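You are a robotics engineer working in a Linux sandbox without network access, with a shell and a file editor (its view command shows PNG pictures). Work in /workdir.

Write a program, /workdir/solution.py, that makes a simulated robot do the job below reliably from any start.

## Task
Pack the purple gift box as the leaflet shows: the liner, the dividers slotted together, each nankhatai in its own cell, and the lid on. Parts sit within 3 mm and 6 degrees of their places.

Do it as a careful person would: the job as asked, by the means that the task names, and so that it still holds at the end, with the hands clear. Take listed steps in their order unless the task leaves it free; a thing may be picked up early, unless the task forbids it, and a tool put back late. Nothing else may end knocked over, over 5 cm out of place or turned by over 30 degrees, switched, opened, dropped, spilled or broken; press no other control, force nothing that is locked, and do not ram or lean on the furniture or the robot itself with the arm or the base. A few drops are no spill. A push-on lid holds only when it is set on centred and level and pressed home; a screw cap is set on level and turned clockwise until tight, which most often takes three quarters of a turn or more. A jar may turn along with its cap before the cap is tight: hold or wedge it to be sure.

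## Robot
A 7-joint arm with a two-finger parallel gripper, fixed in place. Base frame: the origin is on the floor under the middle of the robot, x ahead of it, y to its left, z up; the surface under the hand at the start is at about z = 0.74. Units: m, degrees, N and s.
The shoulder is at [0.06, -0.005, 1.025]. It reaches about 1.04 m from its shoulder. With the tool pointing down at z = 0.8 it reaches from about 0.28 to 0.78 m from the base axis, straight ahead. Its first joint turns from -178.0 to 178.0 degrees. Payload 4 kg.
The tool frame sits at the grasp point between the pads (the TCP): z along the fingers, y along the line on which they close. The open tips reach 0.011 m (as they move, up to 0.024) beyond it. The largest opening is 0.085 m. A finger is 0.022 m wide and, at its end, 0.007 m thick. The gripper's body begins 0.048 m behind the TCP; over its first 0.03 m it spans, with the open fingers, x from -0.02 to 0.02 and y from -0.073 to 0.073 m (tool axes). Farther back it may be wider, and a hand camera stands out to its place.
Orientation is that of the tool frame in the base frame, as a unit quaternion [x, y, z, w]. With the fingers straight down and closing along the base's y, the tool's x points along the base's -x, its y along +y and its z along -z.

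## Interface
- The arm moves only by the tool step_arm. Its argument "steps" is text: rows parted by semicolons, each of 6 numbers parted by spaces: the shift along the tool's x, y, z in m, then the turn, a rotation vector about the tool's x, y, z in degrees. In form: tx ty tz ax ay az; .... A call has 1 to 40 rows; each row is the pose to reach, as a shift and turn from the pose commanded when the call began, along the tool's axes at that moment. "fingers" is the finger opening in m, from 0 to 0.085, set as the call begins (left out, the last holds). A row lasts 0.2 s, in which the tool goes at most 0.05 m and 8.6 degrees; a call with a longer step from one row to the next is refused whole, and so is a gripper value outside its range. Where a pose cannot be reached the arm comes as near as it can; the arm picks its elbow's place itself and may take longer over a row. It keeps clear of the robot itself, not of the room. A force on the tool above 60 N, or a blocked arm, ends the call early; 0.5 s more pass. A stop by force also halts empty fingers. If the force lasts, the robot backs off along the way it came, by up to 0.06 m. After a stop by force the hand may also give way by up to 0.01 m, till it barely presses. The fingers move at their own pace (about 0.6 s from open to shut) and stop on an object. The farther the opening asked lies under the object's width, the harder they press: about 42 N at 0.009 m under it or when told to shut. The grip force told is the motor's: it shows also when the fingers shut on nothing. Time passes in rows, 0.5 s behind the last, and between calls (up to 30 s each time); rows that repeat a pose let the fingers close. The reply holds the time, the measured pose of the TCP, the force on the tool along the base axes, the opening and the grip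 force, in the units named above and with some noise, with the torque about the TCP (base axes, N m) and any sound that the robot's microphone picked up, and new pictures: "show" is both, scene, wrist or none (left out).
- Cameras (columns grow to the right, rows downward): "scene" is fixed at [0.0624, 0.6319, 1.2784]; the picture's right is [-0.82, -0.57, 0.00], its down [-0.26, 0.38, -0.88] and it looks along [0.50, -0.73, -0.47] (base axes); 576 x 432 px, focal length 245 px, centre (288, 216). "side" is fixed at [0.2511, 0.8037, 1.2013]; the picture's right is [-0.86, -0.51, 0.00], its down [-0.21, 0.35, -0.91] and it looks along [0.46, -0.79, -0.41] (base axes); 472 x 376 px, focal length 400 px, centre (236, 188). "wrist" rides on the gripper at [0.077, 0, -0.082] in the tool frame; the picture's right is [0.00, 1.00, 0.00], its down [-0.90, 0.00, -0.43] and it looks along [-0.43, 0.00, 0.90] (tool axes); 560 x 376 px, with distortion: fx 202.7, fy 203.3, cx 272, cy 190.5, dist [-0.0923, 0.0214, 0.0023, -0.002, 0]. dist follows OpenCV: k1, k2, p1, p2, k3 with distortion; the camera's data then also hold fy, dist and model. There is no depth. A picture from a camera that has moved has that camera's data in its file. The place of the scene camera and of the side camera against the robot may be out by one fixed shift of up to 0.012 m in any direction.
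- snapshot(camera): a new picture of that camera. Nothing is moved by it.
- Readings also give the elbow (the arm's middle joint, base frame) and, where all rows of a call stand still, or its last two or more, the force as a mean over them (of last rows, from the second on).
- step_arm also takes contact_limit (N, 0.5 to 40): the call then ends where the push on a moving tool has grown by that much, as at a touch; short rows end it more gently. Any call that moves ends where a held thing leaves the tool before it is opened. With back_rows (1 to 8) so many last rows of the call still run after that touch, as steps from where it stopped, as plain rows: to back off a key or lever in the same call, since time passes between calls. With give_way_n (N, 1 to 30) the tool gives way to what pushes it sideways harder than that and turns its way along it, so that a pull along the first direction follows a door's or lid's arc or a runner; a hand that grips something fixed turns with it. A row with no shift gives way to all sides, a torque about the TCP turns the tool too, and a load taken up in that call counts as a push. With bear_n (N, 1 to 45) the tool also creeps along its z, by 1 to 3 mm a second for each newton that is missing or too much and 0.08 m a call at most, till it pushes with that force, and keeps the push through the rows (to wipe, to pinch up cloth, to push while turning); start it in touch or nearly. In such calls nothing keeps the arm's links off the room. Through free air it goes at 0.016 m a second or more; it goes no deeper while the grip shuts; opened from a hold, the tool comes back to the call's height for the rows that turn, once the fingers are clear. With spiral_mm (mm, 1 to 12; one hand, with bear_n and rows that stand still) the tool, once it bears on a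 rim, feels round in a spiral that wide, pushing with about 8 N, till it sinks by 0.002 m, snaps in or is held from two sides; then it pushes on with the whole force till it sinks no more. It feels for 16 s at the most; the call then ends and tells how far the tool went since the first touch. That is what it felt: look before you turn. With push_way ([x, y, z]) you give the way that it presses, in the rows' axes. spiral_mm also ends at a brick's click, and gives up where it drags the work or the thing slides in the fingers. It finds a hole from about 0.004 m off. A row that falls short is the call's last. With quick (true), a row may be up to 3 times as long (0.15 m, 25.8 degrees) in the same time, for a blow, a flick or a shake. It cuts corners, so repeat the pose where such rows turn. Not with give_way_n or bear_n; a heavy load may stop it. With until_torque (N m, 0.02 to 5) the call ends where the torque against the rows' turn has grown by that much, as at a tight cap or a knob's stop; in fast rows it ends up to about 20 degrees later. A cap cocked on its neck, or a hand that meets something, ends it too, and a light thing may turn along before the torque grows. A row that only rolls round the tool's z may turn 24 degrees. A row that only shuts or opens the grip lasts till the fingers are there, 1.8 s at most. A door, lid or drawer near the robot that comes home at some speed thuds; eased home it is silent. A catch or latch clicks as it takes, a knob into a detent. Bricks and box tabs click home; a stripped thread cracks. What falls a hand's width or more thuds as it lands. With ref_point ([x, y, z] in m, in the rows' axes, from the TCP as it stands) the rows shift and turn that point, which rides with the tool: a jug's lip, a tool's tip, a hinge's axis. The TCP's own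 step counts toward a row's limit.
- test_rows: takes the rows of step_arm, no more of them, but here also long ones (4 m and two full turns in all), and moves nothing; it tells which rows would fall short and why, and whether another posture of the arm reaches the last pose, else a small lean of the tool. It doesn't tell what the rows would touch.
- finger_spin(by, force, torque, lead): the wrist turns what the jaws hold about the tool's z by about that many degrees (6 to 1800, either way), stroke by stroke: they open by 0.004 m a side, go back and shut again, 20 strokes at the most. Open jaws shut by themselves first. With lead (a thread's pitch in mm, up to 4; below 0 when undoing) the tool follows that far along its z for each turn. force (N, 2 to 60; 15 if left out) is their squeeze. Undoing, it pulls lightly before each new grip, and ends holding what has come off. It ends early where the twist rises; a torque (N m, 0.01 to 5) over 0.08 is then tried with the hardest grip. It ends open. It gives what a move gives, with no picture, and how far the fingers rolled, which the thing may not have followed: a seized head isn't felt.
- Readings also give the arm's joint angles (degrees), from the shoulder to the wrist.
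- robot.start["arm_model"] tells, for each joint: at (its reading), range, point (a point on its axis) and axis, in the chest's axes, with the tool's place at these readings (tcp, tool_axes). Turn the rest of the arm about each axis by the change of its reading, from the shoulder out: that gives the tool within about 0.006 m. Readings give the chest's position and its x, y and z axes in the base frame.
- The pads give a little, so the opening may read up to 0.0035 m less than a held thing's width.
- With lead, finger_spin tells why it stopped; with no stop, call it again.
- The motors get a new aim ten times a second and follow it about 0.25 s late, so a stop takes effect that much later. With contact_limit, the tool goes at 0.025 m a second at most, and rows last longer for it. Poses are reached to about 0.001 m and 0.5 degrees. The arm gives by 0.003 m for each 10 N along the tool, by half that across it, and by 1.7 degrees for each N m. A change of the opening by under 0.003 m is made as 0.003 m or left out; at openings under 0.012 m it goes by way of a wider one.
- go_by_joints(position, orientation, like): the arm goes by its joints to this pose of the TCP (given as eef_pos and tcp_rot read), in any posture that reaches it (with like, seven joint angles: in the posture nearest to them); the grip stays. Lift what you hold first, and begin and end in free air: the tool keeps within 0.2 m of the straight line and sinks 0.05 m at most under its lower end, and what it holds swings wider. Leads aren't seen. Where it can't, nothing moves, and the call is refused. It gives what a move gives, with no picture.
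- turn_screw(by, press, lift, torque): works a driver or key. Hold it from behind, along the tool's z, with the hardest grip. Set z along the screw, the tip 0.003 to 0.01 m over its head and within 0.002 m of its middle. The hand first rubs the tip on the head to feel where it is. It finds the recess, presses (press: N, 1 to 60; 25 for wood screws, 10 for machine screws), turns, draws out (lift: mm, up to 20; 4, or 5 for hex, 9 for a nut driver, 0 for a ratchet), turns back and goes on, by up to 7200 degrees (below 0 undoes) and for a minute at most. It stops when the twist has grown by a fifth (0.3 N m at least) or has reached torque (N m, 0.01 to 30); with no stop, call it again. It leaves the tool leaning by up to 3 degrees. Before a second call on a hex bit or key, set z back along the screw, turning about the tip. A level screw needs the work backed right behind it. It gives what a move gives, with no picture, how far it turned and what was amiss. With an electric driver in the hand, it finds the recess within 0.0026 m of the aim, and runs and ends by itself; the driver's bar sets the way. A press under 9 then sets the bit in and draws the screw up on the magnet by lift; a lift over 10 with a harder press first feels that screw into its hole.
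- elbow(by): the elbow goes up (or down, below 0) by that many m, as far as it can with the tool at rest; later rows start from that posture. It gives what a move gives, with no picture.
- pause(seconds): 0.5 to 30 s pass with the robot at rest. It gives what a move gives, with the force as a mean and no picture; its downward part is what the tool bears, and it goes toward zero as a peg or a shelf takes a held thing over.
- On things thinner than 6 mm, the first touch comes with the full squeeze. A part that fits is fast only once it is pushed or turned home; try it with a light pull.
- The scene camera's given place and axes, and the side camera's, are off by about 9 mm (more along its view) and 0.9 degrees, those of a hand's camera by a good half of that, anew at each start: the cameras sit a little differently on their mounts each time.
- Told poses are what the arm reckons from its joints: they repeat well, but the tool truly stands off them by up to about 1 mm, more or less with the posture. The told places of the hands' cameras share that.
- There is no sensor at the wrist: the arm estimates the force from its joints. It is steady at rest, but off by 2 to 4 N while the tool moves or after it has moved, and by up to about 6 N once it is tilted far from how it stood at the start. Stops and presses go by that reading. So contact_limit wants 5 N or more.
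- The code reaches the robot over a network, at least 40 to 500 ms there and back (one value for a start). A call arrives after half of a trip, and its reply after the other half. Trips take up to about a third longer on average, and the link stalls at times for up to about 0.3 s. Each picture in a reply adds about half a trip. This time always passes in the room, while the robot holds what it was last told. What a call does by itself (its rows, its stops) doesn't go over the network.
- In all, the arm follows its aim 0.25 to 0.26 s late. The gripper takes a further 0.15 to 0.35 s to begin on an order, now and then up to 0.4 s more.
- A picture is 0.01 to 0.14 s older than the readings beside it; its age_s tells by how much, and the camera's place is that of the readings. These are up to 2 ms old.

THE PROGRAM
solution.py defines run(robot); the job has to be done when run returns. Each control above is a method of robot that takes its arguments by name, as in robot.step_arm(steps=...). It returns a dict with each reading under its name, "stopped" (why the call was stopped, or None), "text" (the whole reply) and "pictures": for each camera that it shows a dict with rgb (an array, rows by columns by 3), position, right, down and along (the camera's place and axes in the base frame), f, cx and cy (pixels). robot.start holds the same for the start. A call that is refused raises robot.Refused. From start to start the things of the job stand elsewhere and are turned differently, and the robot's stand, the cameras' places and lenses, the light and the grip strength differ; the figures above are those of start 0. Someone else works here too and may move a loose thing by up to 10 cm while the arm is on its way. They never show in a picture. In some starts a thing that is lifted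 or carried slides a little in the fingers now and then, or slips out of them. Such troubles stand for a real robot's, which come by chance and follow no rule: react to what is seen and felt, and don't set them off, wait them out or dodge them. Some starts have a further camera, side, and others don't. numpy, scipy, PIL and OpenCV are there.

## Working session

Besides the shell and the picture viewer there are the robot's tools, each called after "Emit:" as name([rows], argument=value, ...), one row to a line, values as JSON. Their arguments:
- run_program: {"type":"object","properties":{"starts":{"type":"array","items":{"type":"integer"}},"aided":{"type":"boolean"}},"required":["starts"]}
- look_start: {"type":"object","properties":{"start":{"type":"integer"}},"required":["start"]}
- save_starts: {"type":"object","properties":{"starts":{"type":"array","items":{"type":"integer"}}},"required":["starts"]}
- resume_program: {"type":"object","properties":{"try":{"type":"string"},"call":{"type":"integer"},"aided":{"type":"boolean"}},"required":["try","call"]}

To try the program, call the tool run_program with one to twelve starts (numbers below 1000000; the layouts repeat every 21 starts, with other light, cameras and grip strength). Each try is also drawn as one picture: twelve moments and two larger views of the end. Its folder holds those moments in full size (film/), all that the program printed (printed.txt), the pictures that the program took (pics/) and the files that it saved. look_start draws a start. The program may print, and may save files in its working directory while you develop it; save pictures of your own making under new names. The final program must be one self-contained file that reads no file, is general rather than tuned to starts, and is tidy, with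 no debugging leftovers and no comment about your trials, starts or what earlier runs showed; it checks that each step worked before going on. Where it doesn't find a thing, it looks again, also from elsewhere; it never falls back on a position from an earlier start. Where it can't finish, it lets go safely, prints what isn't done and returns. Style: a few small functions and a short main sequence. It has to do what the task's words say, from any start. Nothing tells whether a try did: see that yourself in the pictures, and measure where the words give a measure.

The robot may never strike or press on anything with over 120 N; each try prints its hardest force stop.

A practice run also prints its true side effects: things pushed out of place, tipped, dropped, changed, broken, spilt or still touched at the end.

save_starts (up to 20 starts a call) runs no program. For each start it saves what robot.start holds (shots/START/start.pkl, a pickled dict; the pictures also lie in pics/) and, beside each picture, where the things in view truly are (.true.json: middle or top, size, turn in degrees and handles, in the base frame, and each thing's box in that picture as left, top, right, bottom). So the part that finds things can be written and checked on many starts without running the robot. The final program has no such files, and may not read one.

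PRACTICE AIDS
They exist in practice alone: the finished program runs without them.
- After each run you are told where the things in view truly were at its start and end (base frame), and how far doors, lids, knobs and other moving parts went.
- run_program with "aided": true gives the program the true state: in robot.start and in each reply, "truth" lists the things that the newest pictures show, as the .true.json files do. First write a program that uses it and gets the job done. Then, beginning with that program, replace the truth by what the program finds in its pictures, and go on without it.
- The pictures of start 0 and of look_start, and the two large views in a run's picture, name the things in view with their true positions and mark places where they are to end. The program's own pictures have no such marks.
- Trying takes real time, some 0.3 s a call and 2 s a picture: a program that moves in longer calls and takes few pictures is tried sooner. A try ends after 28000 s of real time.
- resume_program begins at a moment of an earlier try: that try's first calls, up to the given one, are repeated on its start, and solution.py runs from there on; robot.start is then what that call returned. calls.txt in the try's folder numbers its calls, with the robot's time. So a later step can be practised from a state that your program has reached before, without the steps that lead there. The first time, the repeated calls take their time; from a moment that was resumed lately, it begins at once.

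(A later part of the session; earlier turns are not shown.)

View /workdir/v/a.png

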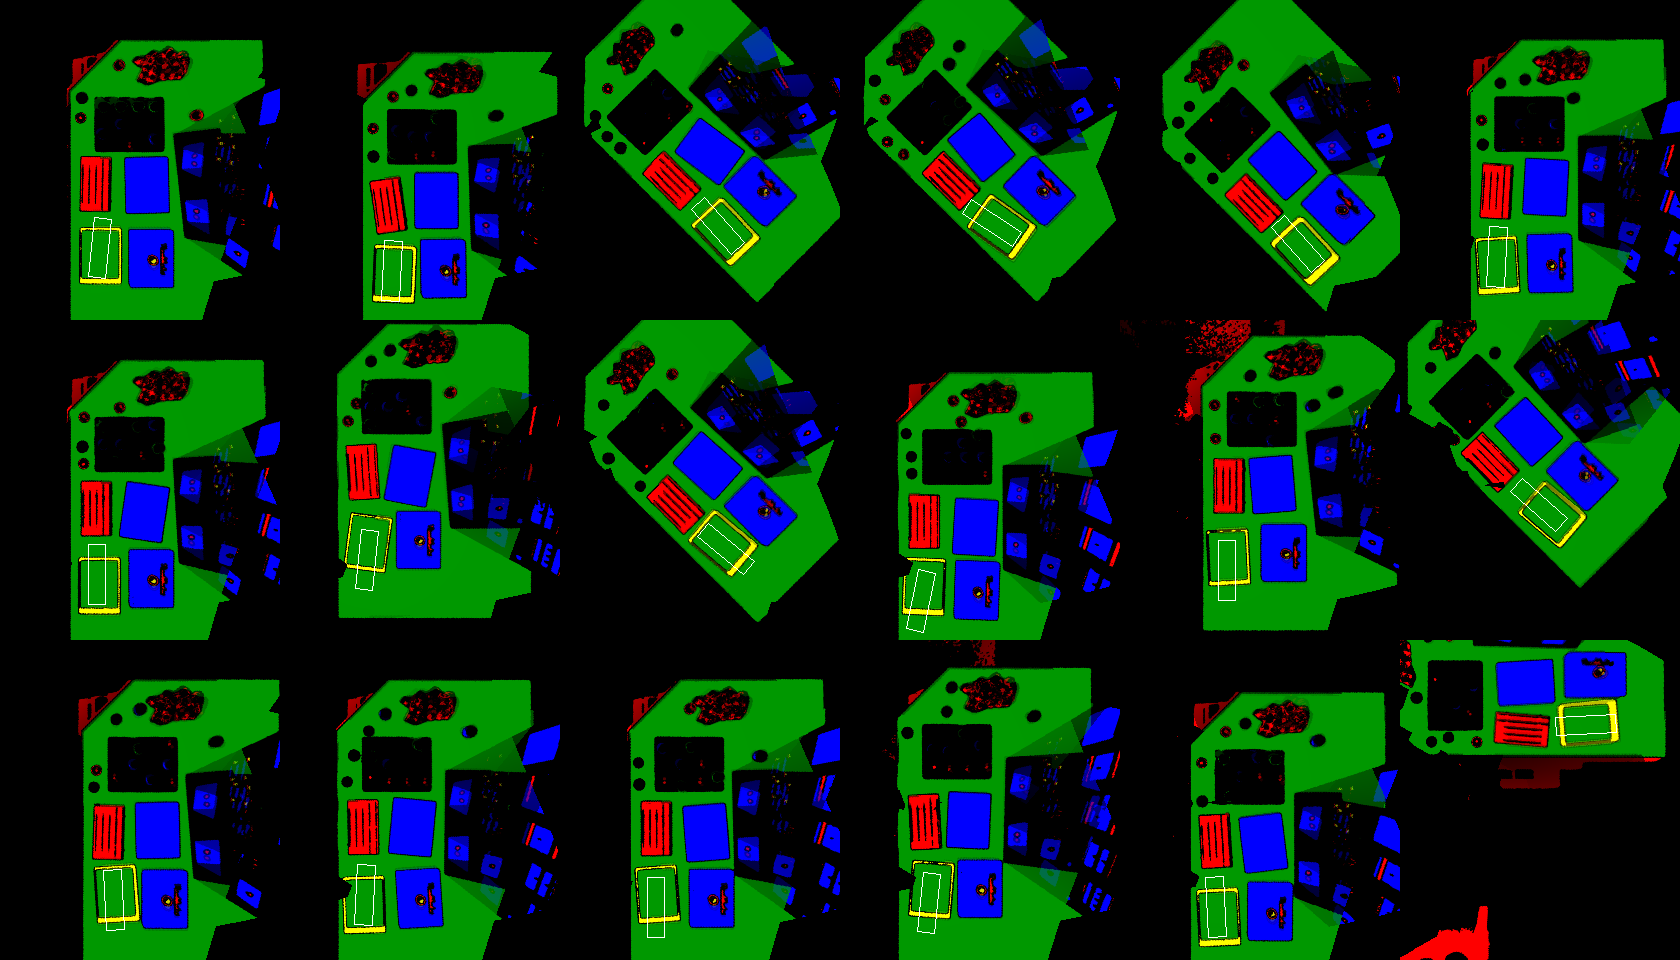

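```bash
cd /workdir && wc -l src/*.py && cat src/a_geom.py src/b_view.py src/c_edges.py
```

```text
  140 src/a_geom.py
  162 src/b_view.py
  164 src/c_edges.py
  144 src/d_arm.py
  225 src/e_bench.py
  243 src/f_parts.py
  192 src/f_strays.py
  271 src/g_cakes.py
   42 src/h_main.py
 1583 total
"""Packs the gift box: liner, long and short dividers, twelve nankhatai, lid."""
from functools import cache

import cv2
import numpy as np
from scipy.ndimage import gaussian_filter1d, map_coordinates
from scipy.optimize import least_squares
from scipy.spatial.transform import Rotation

# ---------------------------------------------------------------- the parts (m)
TABLE = 0.74
BOX = (0.220, 0.168, 0.016)
LINER = (0.2126, 0.1606, 0.024)
LID = (0.220, 0.168, 0.023)
LONG, SHORT = (0.205, 0.002, 0.018), (0.153, 0.002, 0.018)
RACK = (0.21, 0.13, 0.006)
LEAFLET = (0.427, 0.30)
SLOPE = np.array([0.0, 0.5, 0.866])  # up the leaflet's face, in its own frame
CAKE = (0.042, 0.042, 0.028)
WALL, FLOOR = 0.003, 0.004
PITCH = 0.052
UP = np.array([0.0, 0.0, 1.0])


class Trouble(Exception):
    """A step that did not work."""


# ---------------------------------------------------------------- poses as 4 x 4 matrices
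def pose(p=(0, 0, 0), turn=(0, 0, 0)):
    """A shift and a turn (rotation vector, degrees), or an array of them."""
    p, turn = np.broadcast_arrays(np.asarray(p, float), np.asarray(turn, float))
    T = np.zeros((*p.shape[:-1], 4, 4))
    T[..., :3, :3] = Rotation.from_rotvec(turn.reshape(-1, 3).copy(), degrees=True).as_matrix().reshape(*p.shape, 3)
    T[..., :3, 3], T[..., 3, 3] = p, 1
    return T


def level(p, yaw):
    return pose(p, np.multiply.outer(yaw, UP))


def hand(p, heading, lean=0.0):
    """The tool with its camera side toward heading, the fingers leaning that way from straight down."""
    return level(p, heading) @ pose(turn=(0, -lean, 0)) @ pose(turn=(180, 0, 0))


def pinch(p, heading, lean, gap):
    """The tool with its finger tips, at this opening, on either side of p."""
    return hand(p, heading, lean) @ pose((0, 0, -tip_of(gap)))


def inv(T):
    return np.linalg.inv(T)


def at(T, points):
    return np.asarray(points, float) @ T[:3, :3].T + T[:3, 3]


def raised(T, dz):
    return pose((0, 0, dz)) @ T


def turn_of(T):
    return Rotation.from_matrix(T[:3, :3]).as_rotvec(degrees=True)


def yaw_of(T):
    return np.degrees(np.arctan2(T[1, 0], T[0, 0]))


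def tilt_of(T):
    return np.degrees(np.arccos(min(T[2, 2], 1.0)))


def wrap(angle, period=360.0):
    return (angle + period / 2) % period - period / 2


def norm(v):
    return np.linalg.norm(v, axis=-1)


def tip_of(gap):
    """How far the finger tips reach beyond the TCP at this opening."""
    return np.sqrt(0.0575 ** 2 - (gap / 2 - 0.0057) ** 2) - 0.033


def hand_blocks(gap):
    """The fingers, their links and the palm as (low, high) corners in the tool frame."""
    y, z = gap / 2, tip_of(gap)
    blocks = [((-0.02, -0.04, -0.085), (0.02, 0.04, -0.048))]
    for x, y0, y1, z0, z1 in ((0.011, y, y + 0.008, z - 0.018, z), (0.011, y, y + 0.013, z - 0.036, z - 0.018),
                              (0.0195, y - 0.002, y + 0.03, z - 0.06, z - 0.036),
                              (0.0195, min(y, 0.012), 0.073, -0.085, z - 0.052)):
        blocks += [((-x, y0, z0), (x, y1, z1)), ((-x, -y1, z0), (x, -y0, z1))]
    return blocks


@cache
def hand_points(gap):
    """Points all over the hand, its camera and the wrist."""
    blocks = hand_blocks(gap) + [((0.04, -0.025, -0.115), (0.112, 0.025, -0.068)),
                                 ((-0.058, -0.02, -0.125), (0.04, 0.02, -0.082)),
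                                 ((0.0, -0.046, -0.16), (0.085, 0.046, -0.125)),
                                 ((-0.042, -0.042, -0.3), (0.042, 0.042, -0.085))]
    points = []
    for low, high in blocks:
        spacing = 0.006 if high[2] > -0.02 else 0.014
        ticks = [np.linspace(a, b, 2 + int((b - a) / spacing)) for a, b in zip(low, high)]
        grid = np.stack(np.meshgrid(*ticks), -1).reshape(-1, 3)
        points.append(grid[np.any((grid == low) | (grid == high), 1)])
    return np.concatenate(points)


def corners(size):
    return np.array([(x * size[0] / 2, y * size[1] / 2, 0) for x in (-1, 1) for y in (-1, 1)])


def solid_blocks(size):
    return [((-size[0] / 2, -size[1] / 2, 0), (size[0] / 2, size[1] / 2, size[2]))]


def wall_blocks(size):
    a, b, h = size[0] / 2, size[1] / 2, size[2]
    return [((-a, -b, 0), (a, WALL - b, h)), ((-a, b - WALL, 0), (a, b, h)),
            ((-a, -b, 0), (WALL - a, b, h)), ((a - WALL, -b, 0), (a, b, h))]


def shadowed(eye, points, T, blocks, margin):
    """Which points the blocks (in frame T) hide from the eye."""
    origin = at(inv(T), eye)
    way = at(inv(T), points) - origin + 1e-12
    hit = np.zeros(way.shape[:-1], bool)
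    for low, high in blocks:
        a, b = (np.array(low) - margin - origin) / way, (np.array(high) + margin - origin) / way
        near, far = np.minimum(a, b).max(-1), np.maximum(a, b).min(-1)
        hit |= (near < far) & (near < 1) & (far > 0)
    return hit


# ---------------------------------------------------------------- pictures
class Eye:
    """The hand camera's mount and white balance, both refined while the job runs."""

    def __init__(self):
        self.told = self.mount = pose((0.077, 0, -0.0817), (0, -25.5, 0)) @ pose(turn=(0, 0, 90))
        self.white = np.ones(3, np.float32)


def tool_of(reply):
    return pose(reply['eef_pos'], Rotation.from_quat(reply['tcp_rot']).as_rotvec(degrees=True))


def camera_of(picture):
    axes = np.c_[picture['right'], picture['down'], picture['along']]
    return pose(picture['position'], Rotation.from_matrix(axes).as_rotvec(degrees=True))


def chroma(rgb):
    """Log ratios red/green and blue/green, and the log of green."""
    logs = np.log(rgb + 6)
    return logs[..., 0] - logs[..., 1], logs[..., 2] - logs[..., 1], logs[..., 1]


class View:
    """A picture of the hand camera, with the tool's pose."""

    def __init__(self, reply, eye):
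        self.picture, self.eye = reply['pictures']['wrist'], eye
        self.raw = self.picture['rgb'].astype(np.float32)
        self.gap = reply['finger_gap']
        self.reading = tool_of(reply)

    @property
    def tool(self):
        T = camera_of(self.picture) @ inv(self.eye.told)  # the camera's axes are told more finely
        T[:3, 3] = self.reading[:3, 3]
        return T

    @property
    def camera(self):
        return self.tool @ self.eye.mount

    @property
    def rgb(self):
        return (self.raw + 6) * self.eye.white - 6

    def pixels(self, local):
        """Pixels of points given in the camera's frame; far outside for those behind it."""
        p = self.picture
        depth = np.maximum(local[..., 2], 1e-3)
        x, y = local[..., 0] / depth, local[..., 1] / depth
        k1, k2, p1, p2, k3 = p.get('dist', np.zeros(5))
        r = x * x + y * y
        s = 1 + r * (k1 + r * (k2 + r * k3))
        return np.stack([p['cx'] + p['f'] * (x * s + 2 * p1 * x * y + p2 * (r + 2 * x * x)),
                         p['cy'] + p.get('fy', p['f']) * (y * s + p1 * (r + 2 * y * y) + 2 * p2 * x * y)], -1)

    def project(self, points):
        return self.pixels(at(inv(self.camera), points))

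    def framed(self, points, border=4):
        uv = self.project(points)
        return np.all((uv > border) & (uv < np.array(self.raw.shape[1::-1]) - 1 - border), -1)

    def sees(self, points, screens=(), border=4):
        """Which points are in the picture and hidden neither by the hand nor by screens (pose, blocks, margin)."""
        seen = self.framed(points, border)
        for T, blocks, margin in [(self.tool, hand_blocks(self.gap), 0.002), *screens]:
            seen[seen] = ~shadowed(self.camera[:3, 3], points[seen], T, blocks, margin)
        return seen

    def hand_mask(self):
        """The pixels that the hand covers, and the picture's border."""
        mask = np.ones(self.raw.shape[:2], np.uint8)
        mask[2:-2, 2:-2] = 0
        for block in hand_blocks(self.gap):
            points = at(self.tool, np.stack(np.meshgrid(*np.linspace(*block, 6).T), -1).reshape(-1, 3))
            if (near := self.framed(points, -60)).any():
                cv2.fillConvexPoly(mask, cv2.convexHull(np.int32(self.project(points[near]))), 1)
        return cv2.dilate(mask, np.ones((5, 5))) > 0

    def sample(self, image, points):
        uv = np.clip(self.project(points), -9, 9999).astype(np.float32)
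        return cv2.remap(image, uv[..., 0], uv[..., 1], cv2.INTER_LINEAR, borderMode=cv2.BORDER_REPLICATE)

    def tones(self, blur):
        """The picture's chroma, its light as against the table's, and where the table shows."""
        a, b, light = chroma(np.maximum(cv2.GaussianBlur(self.rgb, (0, 0), blur), 0))
        table = (np.hypot(a + 0.15, b + 0.07) < 0.1) & (a < -0.07) & (light > 3.5)
        return a, b, light - (np.median(light[table]) if table.sum() > 2000 else 4.8), table

    def colours(self):
        """Masks of the colours that the things have."""
        a, b, light, table = self.tones(0.8)
        return dict(
            table=table,
            purple=(a > 0.15) & (b > 0.3 * a) & (light < -0.25),
            gold=(b < -0.35) & (a > -0.02) & (a < -0.3 * b),
            knob=(b < -0.8) & (a > 0.25),
            wood=(a > 0.1) & (b < -1.05 * a) & (b > -3 * a) & (b > -0.7),
            pistachio=(b < -0.3) & (a < -0.02),
            rose=(a > 0.2) & (b > -0.25 * a) & ((b < 0.3 * a) & (light > -0.7) | (a > 0.55) & (b < 0.45 * a)),
            cocoa=(a > 0.14) & (b < -0.3 * a) & (b > -1.05 * a) & (light < -0.1))


def balance(eye, views):
    """Sets the white balance by the table top, the greenest of the large things."""
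    a, b, light = chroma(np.concatenate([cv2.blur(v.raw, (5, 5))[::3, ::3] for v in views]))
    a, b = a[light > 3.8], b[light > 3.8]
    green = abs(a + b / 2 - np.percentile(a + b / 2, 8)) < 0.05
    eye.white = np.exp([-0.15 - np.median(a[green]), 0, -0.07 - np.median(b[green])]).astype(np.float32)


class Plan:
    """Colour masks of several views, laid over a level plane and seen from above."""

    def __init__(self, views, centre, half, height, step, screens=()):
        self.step = step
        ticks = np.arange(-half, half, step)
        x, y = np.meshgrid(centre[0] + ticks, centre[1] + ticks)
        self.points = np.dstack([x, y, np.full_like(x, height)])
        self.masks, total = {}, 1e-6
        for view in views:
            weight = view.sees(self.points, screens) / norm(self.points - view.camera[:3, 3]) ** 6
            total = total + weight
            for name, mask in view.colours().items():
                self.masks[name] = self.masks.get(name, 0) + weight * view.sample(mask.astype(np.float32), self.points)
        self.masks = {name: (mask / total).astype(np.float32) for name, mask in self.masks.items()}
        self.seen = (total > 1e-5).astype(np.float32)

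    def rectangle(self, terms, size):
        """The level pose and score of the best match. A term is (image, from, to, weight): the image's mean
        over the band between these two distances outside the rectangle's outline."""
        n = int(np.hypot(*size[:2]) / 2 / self.step) + 8
        x, y = np.meshgrid(*[np.arange(-n, n + 1) * self.step] * 2)
        best = (None, -np.inf)
        for yaw in range(0, 180, 3):
            c, s = np.cos(np.radians(yaw)), np.sin(np.radians(yaw))
            out = np.maximum(abs(c * x + s * y) - size[0] / 2, abs(c * y - s * x) - size[1] / 2)
            score = 0
            for image, lo, hi, weight in terms:
                band = ((out > lo) & (out <= hi)).astype(np.float32)
                score = score + weight * cv2.filter2D(image, -1, band / band.sum(), borderType=cv2.BORDER_CONSTANT)
            i = np.unravel_index(score.argmax(), score.shape)
            if score[i] > best[1]:
                best = (level((*self.points[i][:2], TABLE), yaw), score[i])
        return best

    def find(self, name):
        m = self.masks
        size, least, terms = {
            'box': (BOX, 0.7, [(m['purple'], -1, 0, 1), (m['purple'], 0.004, 0.016, -0.5), (m['knob'], -1, -0.06, -3)]),
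            'lid': (LID, 0.9, [(m['purple'], -0.05, 0, 1), (m['purple'], 0.004, 0.016, -0.5), (m['knob'], -1, -0.06, 2)]),
            'liner': (LINER, 0.2, [(m['gold'], -0.007, 0.004, 1), (m['gold'], -1, -0.025, -1)]),
            'rack': (RACK, 0.4, [(m['wood'], -1, 0, 1), (m['wood'], 0.004, 0.016, -1), (m['table'], 0.004, 0.016, 0.2)]),
        }[name]
        T, score = self.rectangle(terms, size)
        print('   find', name, '%.2f' % score)  #D
        return T if score > least else None


# ---------------------------------------------------------------- fitting parts to their edges
GREEN, GREENISH, GOLD, WHITE = (0, 1, 0), (-0.6, 1, -0.4), (1, 0, -0.5), (0, 0, 1)
PURPLE, LIGHT, PAPER = (0.7, 0, 0.7), (0.3, 0.4, 0.3), (1, -0.6, 0)


class Edge:
    """Points on a part's edge. The channel rises toward `across`; with a width, it is a bright strip.
    The edge counts only where the camera is at least `slant` off it toward `side`."""

    def __init__(self, points, along, across, channel, width=0.0, side=(0, 0, 0), slant=0.01):
        self.points = np.array(points, float).reshape(-1, 3)
        self.along, self.across, self.side = (np.array(v, float) for v in (along, across, side))
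        self.channel, self.width, self.slant = np.array(channel, np.float32), width, slant * norm(self.side)


def outline(size, z, channel, inset=0.0, rise=1, side=0, width=0.0):
    """The four sides of a rectangle; rise and side are +1 for outward and -1 for inward."""
    edges = []
    for out in np.array([(1, 0, 0), (-1, 0, 0), (0, 1, 0), (0, -1, 0)]):
        along = np.cross(UP, out)
        reach, half = abs(out[:2]) @ size[:2] / 2 - inset, abs(along[:2]) @ size[:2] / 2 - inset - 0.007
        points = out * reach + UP * z + np.outer(np.linspace(-half, half, int(half / 0.002)), along)
        edges.append(Edge(points, along, out * rise, channel, width, out * side))
    return edges


def find_edge(view, T, edge, window, screens):
    """Looks across an edge for it: the part's points that are in sight, where they show, the normals
    in the picture, which of them were found, and whether they run along x."""
    world, R = at(T, edge.points), T[:3, :3]
    keep = (view.camera[:3, 3] - world) @ R @ edge.side >= edge.slant
    keep[keep] = view.sees(world[keep], screens)
    if not keep.any():
        return None
    world = world[keep]
    uv = view.project(world)
    tangent = view.project(world + 1e-4 * R @ edge.along) - uv
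    tangent /= norm(tangent)[:, None]
    normal = tangent[:, ::-1] * (1, -1)
    scale = np.sum((view.project(world + 1e-4 * R @ edge.across) - uv) * normal, 1) / 1e-4
    normal *= np.sign(scale)[:, None]
    half = np.maximum(abs(scale) * edge.width / 2, 0.9) * (edge.width > 0)
    steps = np.arange(-window, window + 0.01, 0.25)
    image = view.rgb @ edge.channel

    def slope(shift):
        s = np.arange(-window - 2, window + 2.01, 0.25) + shift[:, None]
        grid = (uv[:, None, None] + s[..., None, None] * normal[:, None, None]
                + np.arange(-1, 2)[:, None] * tangent[:, None, None])
        profile = map_coordinates(image, [grid[..., 1], grid[..., 0]], order=1, mode='nearest').mean(2)
        return 4 * gaussian_filter1d(profile, 2, axis=1, order=1)[:, 8:-8]

    flanks = [slope(-half), -slope(half)] if edge.width else [slope(half)]
    score = np.min(flanks, 0) + 0.3 * np.mean(flanks, 0)
    peak = (score * (1 - 0.3 * (steps / window) ** 2)).argmax(1)
    rows, offset, found = np.arange(len(uv)), 0, True
    for flank in flanks:
        near = np.where(abs(np.arange(len(steps)) - peak[:, None]) <= 3, flank, -np.inf).argmax(1)
        i = np.clip(near, 1, len(steps) - 2)
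        a, b, c = flank[rows, i - 1], flank[rows, i], flank[rows, i + 1]
        found = found & (b > 2.5) & (b >= a) & (b >= c)
        offset = offset + (steps[i] + np.clip(0.125 * (a - c) / np.minimum(a - 2 * b + c, -1e-6), -0.2, 0.2))
    uv += normal * (offset / len(flanks))[:, None]
    return edge.points[keep], uv, normal, found, np.full(len(uv), edge.along[0] != 0)


class Sighting:
    """All the edge points of a part that one view shows."""

    def __init__(self, view, T, edges, window, screens=()):
        hits = [h for h in (find_edge(view, T, e, window, screens) for e in edges) if h]
        hits.append((np.zeros((0, 3)), np.zeros((0, 2)), np.zeros((0, 2)), np.zeros(0, bool), np.zeros(0, bool)))
        points, uv, normal, found, way = (np.concatenate(column) for column in zip(*hits))
        self.view, self.expected = view, np.bincount(way, minlength=2)
        self.points, self.uv, self.normal, self.way = points[found], uv[found], normal[found], way[found]

    def errors(self, in_camera):
        return np.sum((self.view.pixels(at(in_camera, self.points)) - self.uv) * self.normal, 1)

    def share(self, T):
        """The share of the expected points that lie where this pose puts them, in the worse of the two directions."""
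        agree = abs(self.errors(inv(self.view.camera) @ T)) < 0.8
        return min(np.bincount(self.way[agree], minlength=2) / np.maximum(self.expected, 10))


def nudge(x):
    """A pose from millimetres and degrees."""
    x = np.asarray(x)
    return pose(x[..., :3] / 1000, x[..., 3:6])


def solve(errors, x, slack, window):
    """Robust least squares of pixel errors, with x held near zero within its slack."""
    scale = max(0.25, window / 6)

    def cost(x):
        e = errors(x)
        return np.r_[np.sign(e) * np.sqrt(np.log1p((e / scale) ** 2)) * scale, x / slack]
    return least_squares(cost, x, x_scale=np.minimum(slack, 1), max_nfev=15).x


FLAT = np.array([30, 30, 1e-3, 1e-3, 1e-3, 10])  # how far a part may be off (mm, degrees) when it lies on something
LOOSE = np.array([30, 30, 20, 10, 10, 10])
NARROW, WIDE = (7, 4, 2, 1.5), (14, 7, 4, 2, 1.5)  # how far from where they are expected edges are sought (px)
SURE, SEEN = 0.75, 0.36  # shares of a part's edge points: beyond doubt, and enough


def fit(view, T, edges, slack=FLAT, screens=(), windows=NARROW):
    """The pose near T that best explains a part's edges, and the share of edge points that agree."""
    x, in_camera = np.zeros(6), inv(view.camera) @ T
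    for window in windows:
        sighting = Sighting(view, T @ nudge(x), edges, window, screens)
        x = solve(lambda x: sighting.errors(in_camera @ nudge(x)), x, slack, window)
    return T @ nudge(x), sighting.share(T @ nudge(x))


def best_fit(fits):
    return max(fits, key=lambda result: result[1])


def divider_edges(size):
    """The ends of a standing divider's top, and that edge of it which is away from the camera."""
    half, top = size[0] / 2, size[2]
    x = np.arange(0.008 - half, half - 0.007, 0.002)
    line = np.outer(x[abs(wrap(x - (size == SHORT) * PITCH / 2, PITCH)) > 0.005], (1, 0, 0)) + top * UP
    return ([Edge([(s * half, 0, top)] * 10, (0, 1, 0), (-s, 0, 0), WHITE) for s in (-1, 1)]
            + [Edge(line + (0, s * 0.0011, 0), (1, 0, 0), (0, -s, 0), WHITE, side=(0, -s, 0), slant=0) for s in (-1, 1)])


def leaflet_edges():
    half = LEAFLET[0] / 2
    sides = [Edge((end * half, 0, 0) + np.outer(np.linspace(0.01, 0.15, 30), SLOPE), SLOPE, (-end, 0, 0), PAPER)
             for end in (-1, 1)]
    return sides + [Edge(np.outer(np.linspace(-half, half, 80), (1, 0, 0)), (1, 0, 0), SLOPE, PAPER)]


EDGES = dict(box=outline(BOX, BOX[2], GREENISH, side=-1) + outline(BOX, 0, GREEN, side=1)
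             + outline(BOX, BOX[2], PURPLE, inset=WALL, side=-1) + outline(BOX, BOX[2], PURPLE, rise=-1, side=1),
             liner=outline(LINER, LINER[2], GOLD, inset=WALL / 2, width=WALL),
             lid=outline((0.2, 0.1483), LID[2], LIGHT, width=0.0012))


def calibrate(eye, views, parts):
    """Refines the camera's mount from views of parts (pose, edges) on the table.
    Gives the parts' poses and the share of edge points that agree."""
    x = np.zeros(7 + 3 * len(parts))
    slack = np.r_[30, 30, 30, 3, 3, 3, 3, [30, 30, 10] * len(parts)]
    tools = [view.tool for view in views]

    def poses(x):
        return [T @ nudge([dx, dy, x[6], 0, 0, yaw]) for (T, _), (dx, dy, yaw) in zip(parts, x[7:].reshape(-1, 3))]

    def errors(x):
        mount, placed = eye.told @ nudge(x), poses(x)
        return np.concatenate([s.errors(inv(tool @ mount) @ T)
                               for tool, row in zip(tools, sightings) for s, T in zip(row, placed)])

    for window in (12, 8, 5, 3, 2, 1.5):
        sightings = [[Sighting(view, T, edges, window) for T, (_, edges) in zip(poses(x), parts)] for view in views]
        x = solve(errors, x, slack, window)
        eye.mount = eye.told @ nudge(x)
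    return poses(x), min(row[0].share(poses(x)[0]) for row in sightings)
```

```bash
cd /workdir && cat src/d_arm.py src/e_bench.py
```

```text
# ---------------------------------------------------------------- the arm
HAND_LENGTH = 0.31   # from the wrist's centre to the TCP
REACH = 0.722        # from the shoulder to the wrist's centre, with the elbow still a little bent
FOLDED = 0.3         # the same, with the elbow bent nearly to its end


class Arm:
    def __init__(self, robot):
        self.robot, self.reply = robot, robot.start
        self.aim = self.tool
        self.eye = Eye()
        self.load = np.zeros((0, 3))  # the corners of what the hand holds, in the tool frame
        self.left_at = self.aim       # where it last parted with a thing
        self.shoulder = np.array(robot.start['chest position']) + robot.start['arm_model']['point'][1]

    @property
    def tool(self):
        return tool_of(self.reply)

    @property
    def gap(self):
        return self.reply['finger_gap']

    @property
    def holding(self):
        return len(self.load) > 0 and self.gap > 0.001 and self.reply['finger_force'] > 0.35

    def bearing(self, p):
        return np.degrees(np.arctan2(p[1] - self.shoulder[1], p[0] - self.shoulder[0]))

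    def stretch(self, T):
        return norm(at(T, (0, 0, -HAND_LENGTH)) - self.shoulder)

    def reaches(self, *poses, reach=REACH):
        return all(FOLDED < self.stretch(T) < reach and abs(self.split(T)[3]) < 135 for T in poses)

    def in_reach(self, T, reach=REACH):
        """T, shifted on the level to or from the shoulder as far as the arm needs."""
        arm = at(T, (0, 0, -HAND_LENGTH)) - self.shoulder
        span = np.sqrt(np.maximum(np.square([FOLDED, reach]) - arm[2] ** 2, 0))
        return pose((*(arm[:2] * (np.clip(norm(arm[:2]), *span) / norm(arm[:2]) - 1)), 0)) @ T

    def polar(self, radius, bearing, z):
        return at(level((*self.shoulder[:2], z), bearing), (radius, 0, 0))

    def split(self, T):
        """A pose as wrist x and y, TCP height, heading from the wrist's bearing, and lean (rotation vector)."""
        wrist = at(T, (0, 0, -HAND_LENGTH))
        axis = np.cross(-UP, T[:3, 2])
        lean = axis / max(norm(axis), 1e-9) * np.degrees(np.arccos(np.clip(-T[2, 2], -1, 1)))
        heading = yaw_of(pose(turn=-lean) @ T)
        return np.r_[wrist[:2], T[2, 3], wrap(heading - self.bearing(wrist)), at(level(np.zeros(3), -heading), lean)]

    def join(self, v):
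        T = level(np.zeros(3), self.bearing(v) + v[3]) @ pose(turn=v[4:]) @ pose(turn=(180, 0, 0))
        T[:3, 3] = *(v[:2] + HAND_LENGTH * T[:2, 2]), v[2]
        return T

    def between(self, A, B, pace):
        """Row poses from A to B that stay within reach and never wind the wrist up."""
        a, b = self.split(A), self.split(B)
        for n in range(1, 400):
            poses = [A] + [self.in_reach(self.join(a + (b - a) * i / n), np.inf) for i in range(1, n)] + [B]
            steps = [inv(P) @ Q for P, Q in zip(poses, poses[1:])]
            if all(norm(S[:3, 3]) <= pace * 1.001 and norm(turn_of(S)) <= min(8.2, 400 * pace) for S in steps):
                break
        return poses[1:]

    def step(self, poses, **options):
        """One call. Tells whether it ran to its end."""
        rows = [np.r_[S[:3, 3], turn_of(S)] for S in (inv(self.aim) @ T for T in poses)]
        self.reply = self.robot.step_arm(steps='; '.join(' '.join(f'{v:.6f}' for v in row) for row in rows), **options)
        if self.reply['stopped'] or 'out of reach' in self.reply['text']:
            print('   STOP', self.reply['stopped'], '|', self.reply['text'].split('time:')[0][:200], self.reply['wrist_force'], (self.tool[:3, 3] - poses[-1][:3, 3]) * 1e3)  #D
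            self.aim = self.tool
            if 'left the tool' in str(self.reply['stopped']):
                self.unload()
                raise Trouble('it slipped out of the fingers')
            return False
        miss = inv(poses[-1]) @ self.tool
        follow = 0.25 * (norm(miss[:3, 3]) < 0.0015)  # keeps the aim from drifting off the robot's own
        self.aim = poses[-1] @ pose(follow * miss[:3, 3], follow * turn_of(miss))
        return True

    def attempt(self, *waypoints, pace=0.045, rest=1, show='none', **options):
        """Goes through the waypoints. Tells whether it got to the last."""
        poses = [self.aim]
        for T in waypoints:
            poses += self.between(poses[-1], T, pace)
        poses = poses[1:] + [poses[-1]] * rest
        while poses:
            batch, poses = poses[:30], poses[30:]
            if not self.step(batch, show='none' if poses else show, **options):
                return False
        return True

    def move(self, *waypoints, **options):
        if not self.attempt(*waypoints, **options):
            raise Trouble(f"the arm stopped short: {self.reply['stopped'] or 'out of reach'}")

    def lower(self, T, limit, **options):
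        """Comes down to T by feel. Tells whether it got there; one stop may be the force reading's noise."""
        return any(self.attempt(T, contact_limit=limit, **options) or norm(self.tool[:3, 3] - T[:3, 3]) < 0.0012
                   for _ in range(2))

    def rise(self, height, **options):
        self.move(self.in_reach(raised(self.aim, height), REACH + 0.01), **options)

    def look(self, *waypoints, rest=2, **options):
        self.move(*(waypoints or [self.aim]), rest=rest, show='wrist', **options)
        return View(self.reply, self.eye)

    def grip(self, opening):
        self.step([self.aim] * 5, fingers=opening)

    def unload(self):
        if len(self.load):
            self.load, self.left_at = self.load[:0], self.aim

    def release(self, opening):
        self.unload()
        self.grip(opening)

    def settle(self, T, points, tolerance=0.0003):
        """The joints stick a little: comes to T afresh until these points of the tool stand true in plan."""
        bias = np.zeros(3)
        for attempt in range(14):
            side = (-1) ** attempt
            aside = pose((0, 0, 0.004)) @ T @ pose((0.002 * side, 0.002 * side, 0), (0, 0, 2.5 * side))
            self.move(aside, pose(bias) @ T, pace=0.01, rest=2)
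            miss = (at(self.tool, points) - at(T, points))[:, :2]
            if abs(miss).max() < tolerance * (1 + attempt / 10):
                break
            bias[:2] -= 0.3 * miss.mean(0)
        print('   settle', attempt, (miss * 1e3).round(2).tolist())  #D

    def unfold(self, T):
        """Goes to T with the elbow up and the wrist in the middle of its range."""
        like = [-self.bearing(T[:3, 3]), 10, 0, 100, 0, 40, 0]
        self.reply = self.robot.go_by_joints(position=T[:3, 3].tolist(), like=like,
                                             orientation=Rotation.from_matrix(T[:3, :3]).as_quat().tolist())
        self.aim = self.tool


# ---------------------------------------------------------------- the bench: where things are, and ways between them
CLEAR = TABLE + 0.075   # the hand and its load travel above this height
OVERVIEWS = ((0.43, 32, (60, 20, -20)), (0.36, 14, (-45, 0, 45, 90)), (0.56, 34, (55, 25, -5, -35)))
BLOCKS = dict(box=wall_blocks(BOX) + solid_blocks((*BOX[:2], FLOOR)), liner=wall_blocks(LINER),
              lid=solid_blocks(LID) + solid_blocks((0.032, 0.032, 0.046)),
              rack=solid_blocks(RACK) + [((x - 0.005, -0.063, 0), (x + 0.005, 0.063, 0.014)) for x in (-0.065, 0.065)])


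def ways_to_rest(T):
    """How the liner or the lid may rest after a fall, if it shows at T: on top of something, or aslant."""
    yield from (raised(T, height) for height in (FLOOR, BOX[2], FLOOR + LINER[2]))
    for way in range(0, 360, 45):
        for angle in (7, 12):
            aslant = T @ pose(turn=at(level(np.zeros(3), way), (angle, 0, 0)))
            yield raised(aslant, T[2, 3] - at(aslant, corners(LID))[:, 2].min())


class Bench:
    def __init__(self, arm):
        self.arm, self.where, self.loose = arm, {}, {'liner', 'lid'}
        self.racked, self.seated = [], []  # dividers as (pose, size); the seated ones in the liner's frame
        self.cakes, self.filled = [], []   # loose cakes, and the cells that have theirs
        self.refuge = None                 # the tool pose at which the thing in the hand can be put down

    def dividers(self):
        return self.racked + [(self.where['liner'] @ seat, size) for seat, size in self.seated]

    def solids(self, but=None):
        """The poses and blocks of the things that a hand has to keep clear of."""
        return ([(T, BLOCKS[name]) for name, T in self.where.items() if name != but]
                + [(T, solid_blocks(size)) for T, size in self.dividers()])

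    def overviews(self):
        """Pictures of the whole table; each time it is asked, with more of them from elsewhere."""
        arm, views = self.arm, []
        for radius, lean, bearings in OVERVIEWS:
            if arm.aim[2, 3] < 0.95:
                arm.rise(0.95 - arm.aim[2, 3], fingers=0.085)
            views = views + [arm.look(hand(arm.polar(radius, b, 1.1), b, lean), fingers=0.085) for b in bearings]
            yield views

    def survey(self):
        """Finds the things, and the mount and white balance of the camera."""
        arm = self.arm
        arm.unfold(hand(arm.polar(0.43, 60, 1.1), 60, 32))
        for views in self.overviews():
            balance(arm.eye, views)
            plan = Plan(views, (0.6, 0.1), 0.72, TABLE + 0.012, 0.004)
            self.where = {name: plan.find(name) for name in BLOCKS}
            if all(T is not None for T in self.where.values()) and (close := self.calibrate()):
                self.table = self.where['lid'][2, 3] = self.where['rack'][2, 3] = self.where['box'][2, 3]
                self.leaflet = find_leaflet(views + close, self.where['box'], self.where['rack'])
                self.clearing = self.bare_spot(plan, (0.24, 0.07), self.where['liner'][:3, 3])
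                return list_cakes(self, views, (0.6, 0.25), 0.6)
        raise Trouble('the parts are not all to be seen')

    def calibrate(self):
        """Looks at the box from all round. Gives the pictures if they agree with each other."""
        arm, box = self.arm, self.where['box']
        bearing = arm.bearing(box[:3, 3])
        spot = level(arm.polar(min(norm(box[:2, 3] - arm.shoulder[:2]), 0.72), bearing, 0), bearing)
        views = [arm.look(hand(at(spot, p), bearing + heading, lean)) for p, heading, lean in (
            ((-0.08, 0, 0.89), -100, 0), ((-0.04, -0.04, 0.88), -50, 25), ((-0.01, 0, 0.86), 0, 30),
            ((-0.07, 0, 0.89), 0, 0), ((-0.04, 0.04, 0.88), 50, 25), ((-0.08, 0, 0.89), 100, 0))]
        poses, share = calibrate(arm.eye, views, [(self.where[name], EDGES[name]) for name in ('box', 'liner')])
        self.where['box'], self.where['liner'] = poses
        print('cal', share, (inv(arm.eye.told) @ arm.eye.mount)[:3, 3] * 1e3, poses[0][:3, 3], yaw_of(poses[0]))  #D
        return views if share > 0.5 else None

    def plan(self, views, centre, half, height, step=0.004):
        """A plan that leaves out what is printed on the leaflet."""
        face = self.leaflet @ pose(turn=(60, 0, 0)) @ pose((0, LEAFLET[1] / 2, -0.002))
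        return Plan(views, centre, half, height, step, [(face, solid_blocks((*LEAFLET, 0.002)), 0.001)])

    def bare_spot(self, plan, size, near):
        """The pose of a bare patch of the table in easy reach, and near a point if it can be."""
        radius = norm((plan.points - self.arm.shoulder)[..., :2])
        ahead = at(inv(self.leaflet), plan.points)[..., 1] < -0.1
        ease = np.float32(np.exp(-((radius - 0.55) / 0.25) ** 2) - norm(plan.points - near) + ahead)
        bare = plan.masks['table'] + plan.masks['gold']
        T, score = plan.rectangle([(bare, -1, 0, 1), (bare, 0, 0.03, 0.3), (ease, -1, 0, 0.3)], size)
        print('   bare', '%.2f' % score, T[:3, 3], yaw_of(T))  #D
        return raised(T, self.table - TABLE)

    def spot(self, name, views):
        """Roughly where these views show a thing, turned as nearly as can be as it was; None if they do not."""
        old = self.where[name]
        z = self.table if name in self.loose else old[2, 3]
        T = self.plan(views, old[:3, 3], min(0.15 + 0.13 * len(views), 0.7), z + 0.012).find(name)
        return None if T is None else level((*T[:2, 3], z), yaw_of(old) + wrap(yaw_of(T) - yaw_of(old), 180))

    def track(self, name, view, screens=()):
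        """Measures a thing anew in this view, where it was or else where it shows. Tells whether it did."""
        T, share = fit(view, self.where[name], EDGES[name], FLAT, screens)
        if share < SURE and (rough := self.spot(name, [view])) is not None:
            T, share = best_fit([(T, share), fit(view, rough, EDGES[name], FLAT, screens, WIDE)])
            if share < SURE and name in self.loose:
                fallen = best_fit(fit(view, start, EDGES[name], LOOSE, screens, WIDE) for start in ways_to_rest(rough))
                T, share = fallen if fallen[1] > share + 0.15 else (T, share)
        print('   track', name, '%.2f' % share, (T[:3, 3] - self.where[name][:3, 3]) * 1e3, '%.2f' % wrap(yaw_of(T) - yaw_of(self.where[name])), '%.1f' % tilt_of(T))  #D
        if share > (0.55 if name in self.loose else SEEN):
            self.where[name] = T
            if name == 'liner' and name not in self.loose:
                self.where['box'] = raised(T, -FLOOR)
            return True
        return False

    def above(self, p, height=0.12):
        """A pose from which the camera looks down on p."""
        bearing = self.arm.bearing(p)
        lean = np.interp(norm(p[:2] - self.arm.shoulder[:2]), (0.25, 0.5, 0.75, 0.98), (-10, 20, 20, 50))
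        return self.in_front(hand(at(level(p, bearing), (-0.05, 0, height)), bearing, lean))

    def look_at(self, p, height=0.12):
        return self.look(self.above(p, height), fingers=0.085)

    def searches(self, p, *heights):
        """Ever wider sets of pictures in which to look for a thing that was at p."""
        yield from ([self.look_at(p, height)] for height in (*heights, 0.26))
        yield from self.overviews()

    def locate(self, name):
        """Goes to look at a thing, and searches for it if it is not there. Gives the view that shows it."""
        searches = self.searches(self.where[name][:3, 3])
        for _ in range(7):
            before = self.where[name][:3, 3]
            view = self.look_at(before, 0.13)
            if not self.track(name, view):
                rough = next((T for views in searches if (T := self.spot(name, views)) is not None), None)
                if rough is None:
                    break
                self.where[name] = rough
            elif norm(self.where[name][:3, 3] - before) < 0.04:
                return view
        raise Trouble(f'the {name} is not to be seen')

    def off_leaflet(self, points):
        """The distance of points from the leaflet and the space behind it."""
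        p = at(inv(self.leaflet), points)
        return np.maximum(abs(p[..., 0]) - LEAFLET[0] / 2, p @ np.cross((1, 0, 0), SLOPE))

    def bulk(self, T):
        """Points of the hand and its load with the tool at T."""
        return at(T, np.r_[hand_points(0.085), self.arm.load])

    def in_front(self, T):
        """T, drawn back until the hand is in reach and in front of the leaflet's plane."""
        ahead = at(inv(self.leaflet), self.bulk(T)) @ np.cross((1, 0, 0), SLOPE)
        return self.arm.in_reach(pose(self.leaflet[:3, 1] * min(0.0, ahead.min() - 0.015) / SLOPE[2]) @ T)

    def way(self, T):
        """Waypoints to T: up, across in front of the leaflet, and down."""
        arm = self.arm
        if norm((inv(arm.aim) @ T)[:3, 3]) < 0.035 and norm(turn_of(inv(arm.aim) @ T)) < 8:
            return [T]
        start, end = (raised(P, max(0.0, CLEAR - self.bulk(P)[:, 2].min())) for P in (arm.aim, T))
        points = [arm.in_reach(start), self.in_front(start), self.in_front(end), arm.in_reach(end)]
        return [P for P, Q in zip(points, [arm.aim] + points) if not np.allclose(P, Q) and not np.allclose(P, T)] + [T]

    def go(self, T, **options):
        self.arm.move(*self.way(T), **options)

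    def look(self, T, **options):
        return self.arm.look(*self.way(T), **options)

    def put_down(self):
        if self.arm.holding:
            self.go(raised(self.refuge, 0.025))
            self.arm.lower(self.refuge, 6, pace=0.005)

    def let_go(self):
        """Opens the hand and rises."""
        arm = self.arm
        arm.release(min(arm.gap + 0.012, 0.085))
        arm.rise(max(0.0, CLEAR - self.bulk(arm.aim)[:, 2].min()), pace=0.02)


class Relief:
    """How high things stand round a spot, on a millimetre grid."""

    def __init__(self, bench, centre, but=None):
        self.corner, self.maps = centre[:2] - 0.35, {}
        tops = [at(T, corners(np.subtract(high, low))[[0, 1, 3, 2]] + (*np.add(low, high)[:2] / 2, high[2]))
                for T, blocks in bench.solids(but) for low, high in blocks]
        cakes = [cake.p for cake in bench.cakes if cake is not but] + [at(bench.where['liner'], p) for p in bench.filled]
        circle = np.array([at(level((0, 0, 0), a), (1, 0, 0)) for a in range(0, 360, 15)])
        tops += [p + r * circle + z * UP for p in cakes
                 for r, z in ((0.021, 0.019), (0.0195, 0.022), (0.017, 0.025), (0.013, 0.028))]
        self.heights = np.full((700, 700), TABLE, np.float32)
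        for top in sorted(tops, key=lambda top: top[:, 2].max()):
            cv2.fillConvexPoly(self.heights, self.cells(top), float(top[:, 2].max()))

    def cells(self, points):
        return np.round((points[:, :2] - self.corner) * 1000).astype(np.int32)

    def rise(self, points, margin):
        """How far these points have to rise to be clear of all that stands within margin (mm) of them."""
        if margin not in self.maps:
            disc = cv2.getStructuringElement(cv2.MORPH_ELLIPSE, (2 * margin + 1,) * 2)
            self.maps[margin] = cv2.dilate(self.heights, disc)
        j, i = np.clip(self.cells(points), 0, 699).T
        return np.max(self.maps[margin][i, j] - points[:, 2])


def find_leaflet(views, box, rack):
    """The leaflet's pose. It stands behind the box, as seen from the rack."""
    behind = box if at(inv(box), rack[:3, 3])[1] < 0 else box @ level((0, 0, 0), 180)
    along, up = np.linspace(-1, 1, 15) * LEAFLET[0] / 2, np.linspace(0.01, 0.08, 6)
    rim = [np.outer(along, (1, 0, 0))] + [x * np.array((1, 0, 0)) + np.outer(up, SLOPE) for x in along[[0, -1]]]
    out = np.repeat([-SLOPE, (-1, 0, 0), (1, 0, 0)], [len(r) for r in rim], 0) * 0.008
    poses = np.array([behind @ level((x, y, 0), yaw) for x in np.arange(-0.16, 0.16, 0.008)
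                      for y in np.arange(0.08, 0.28, 0.008) for yaw in range(-24, 25, 3)])
    score = 0
    for view in views:
        table = view.colours()['table'].astype(np.float32)
        inner, outer = (np.einsum('nij,kj->nki', poses[:, :3, :3], np.concatenate(rim) + s * out) + poses[:, None, :3, 3]
                        for s in (-1, 1))
        score = score + np.sum((view.sample(table, outer) - view.sample(table, inner)) * view.framed(outer), 1)
    T = poses[score.argmax()]
    view = max(views, key=lambda v: Sighting(v, T, leaflet_edges(), 1).expected.sum())
    T, share = fit(view, T, leaflet_edges())
    print('leaflet', share, T[:3, 3], yaw_of(T), score.max())  #D
    return T
```

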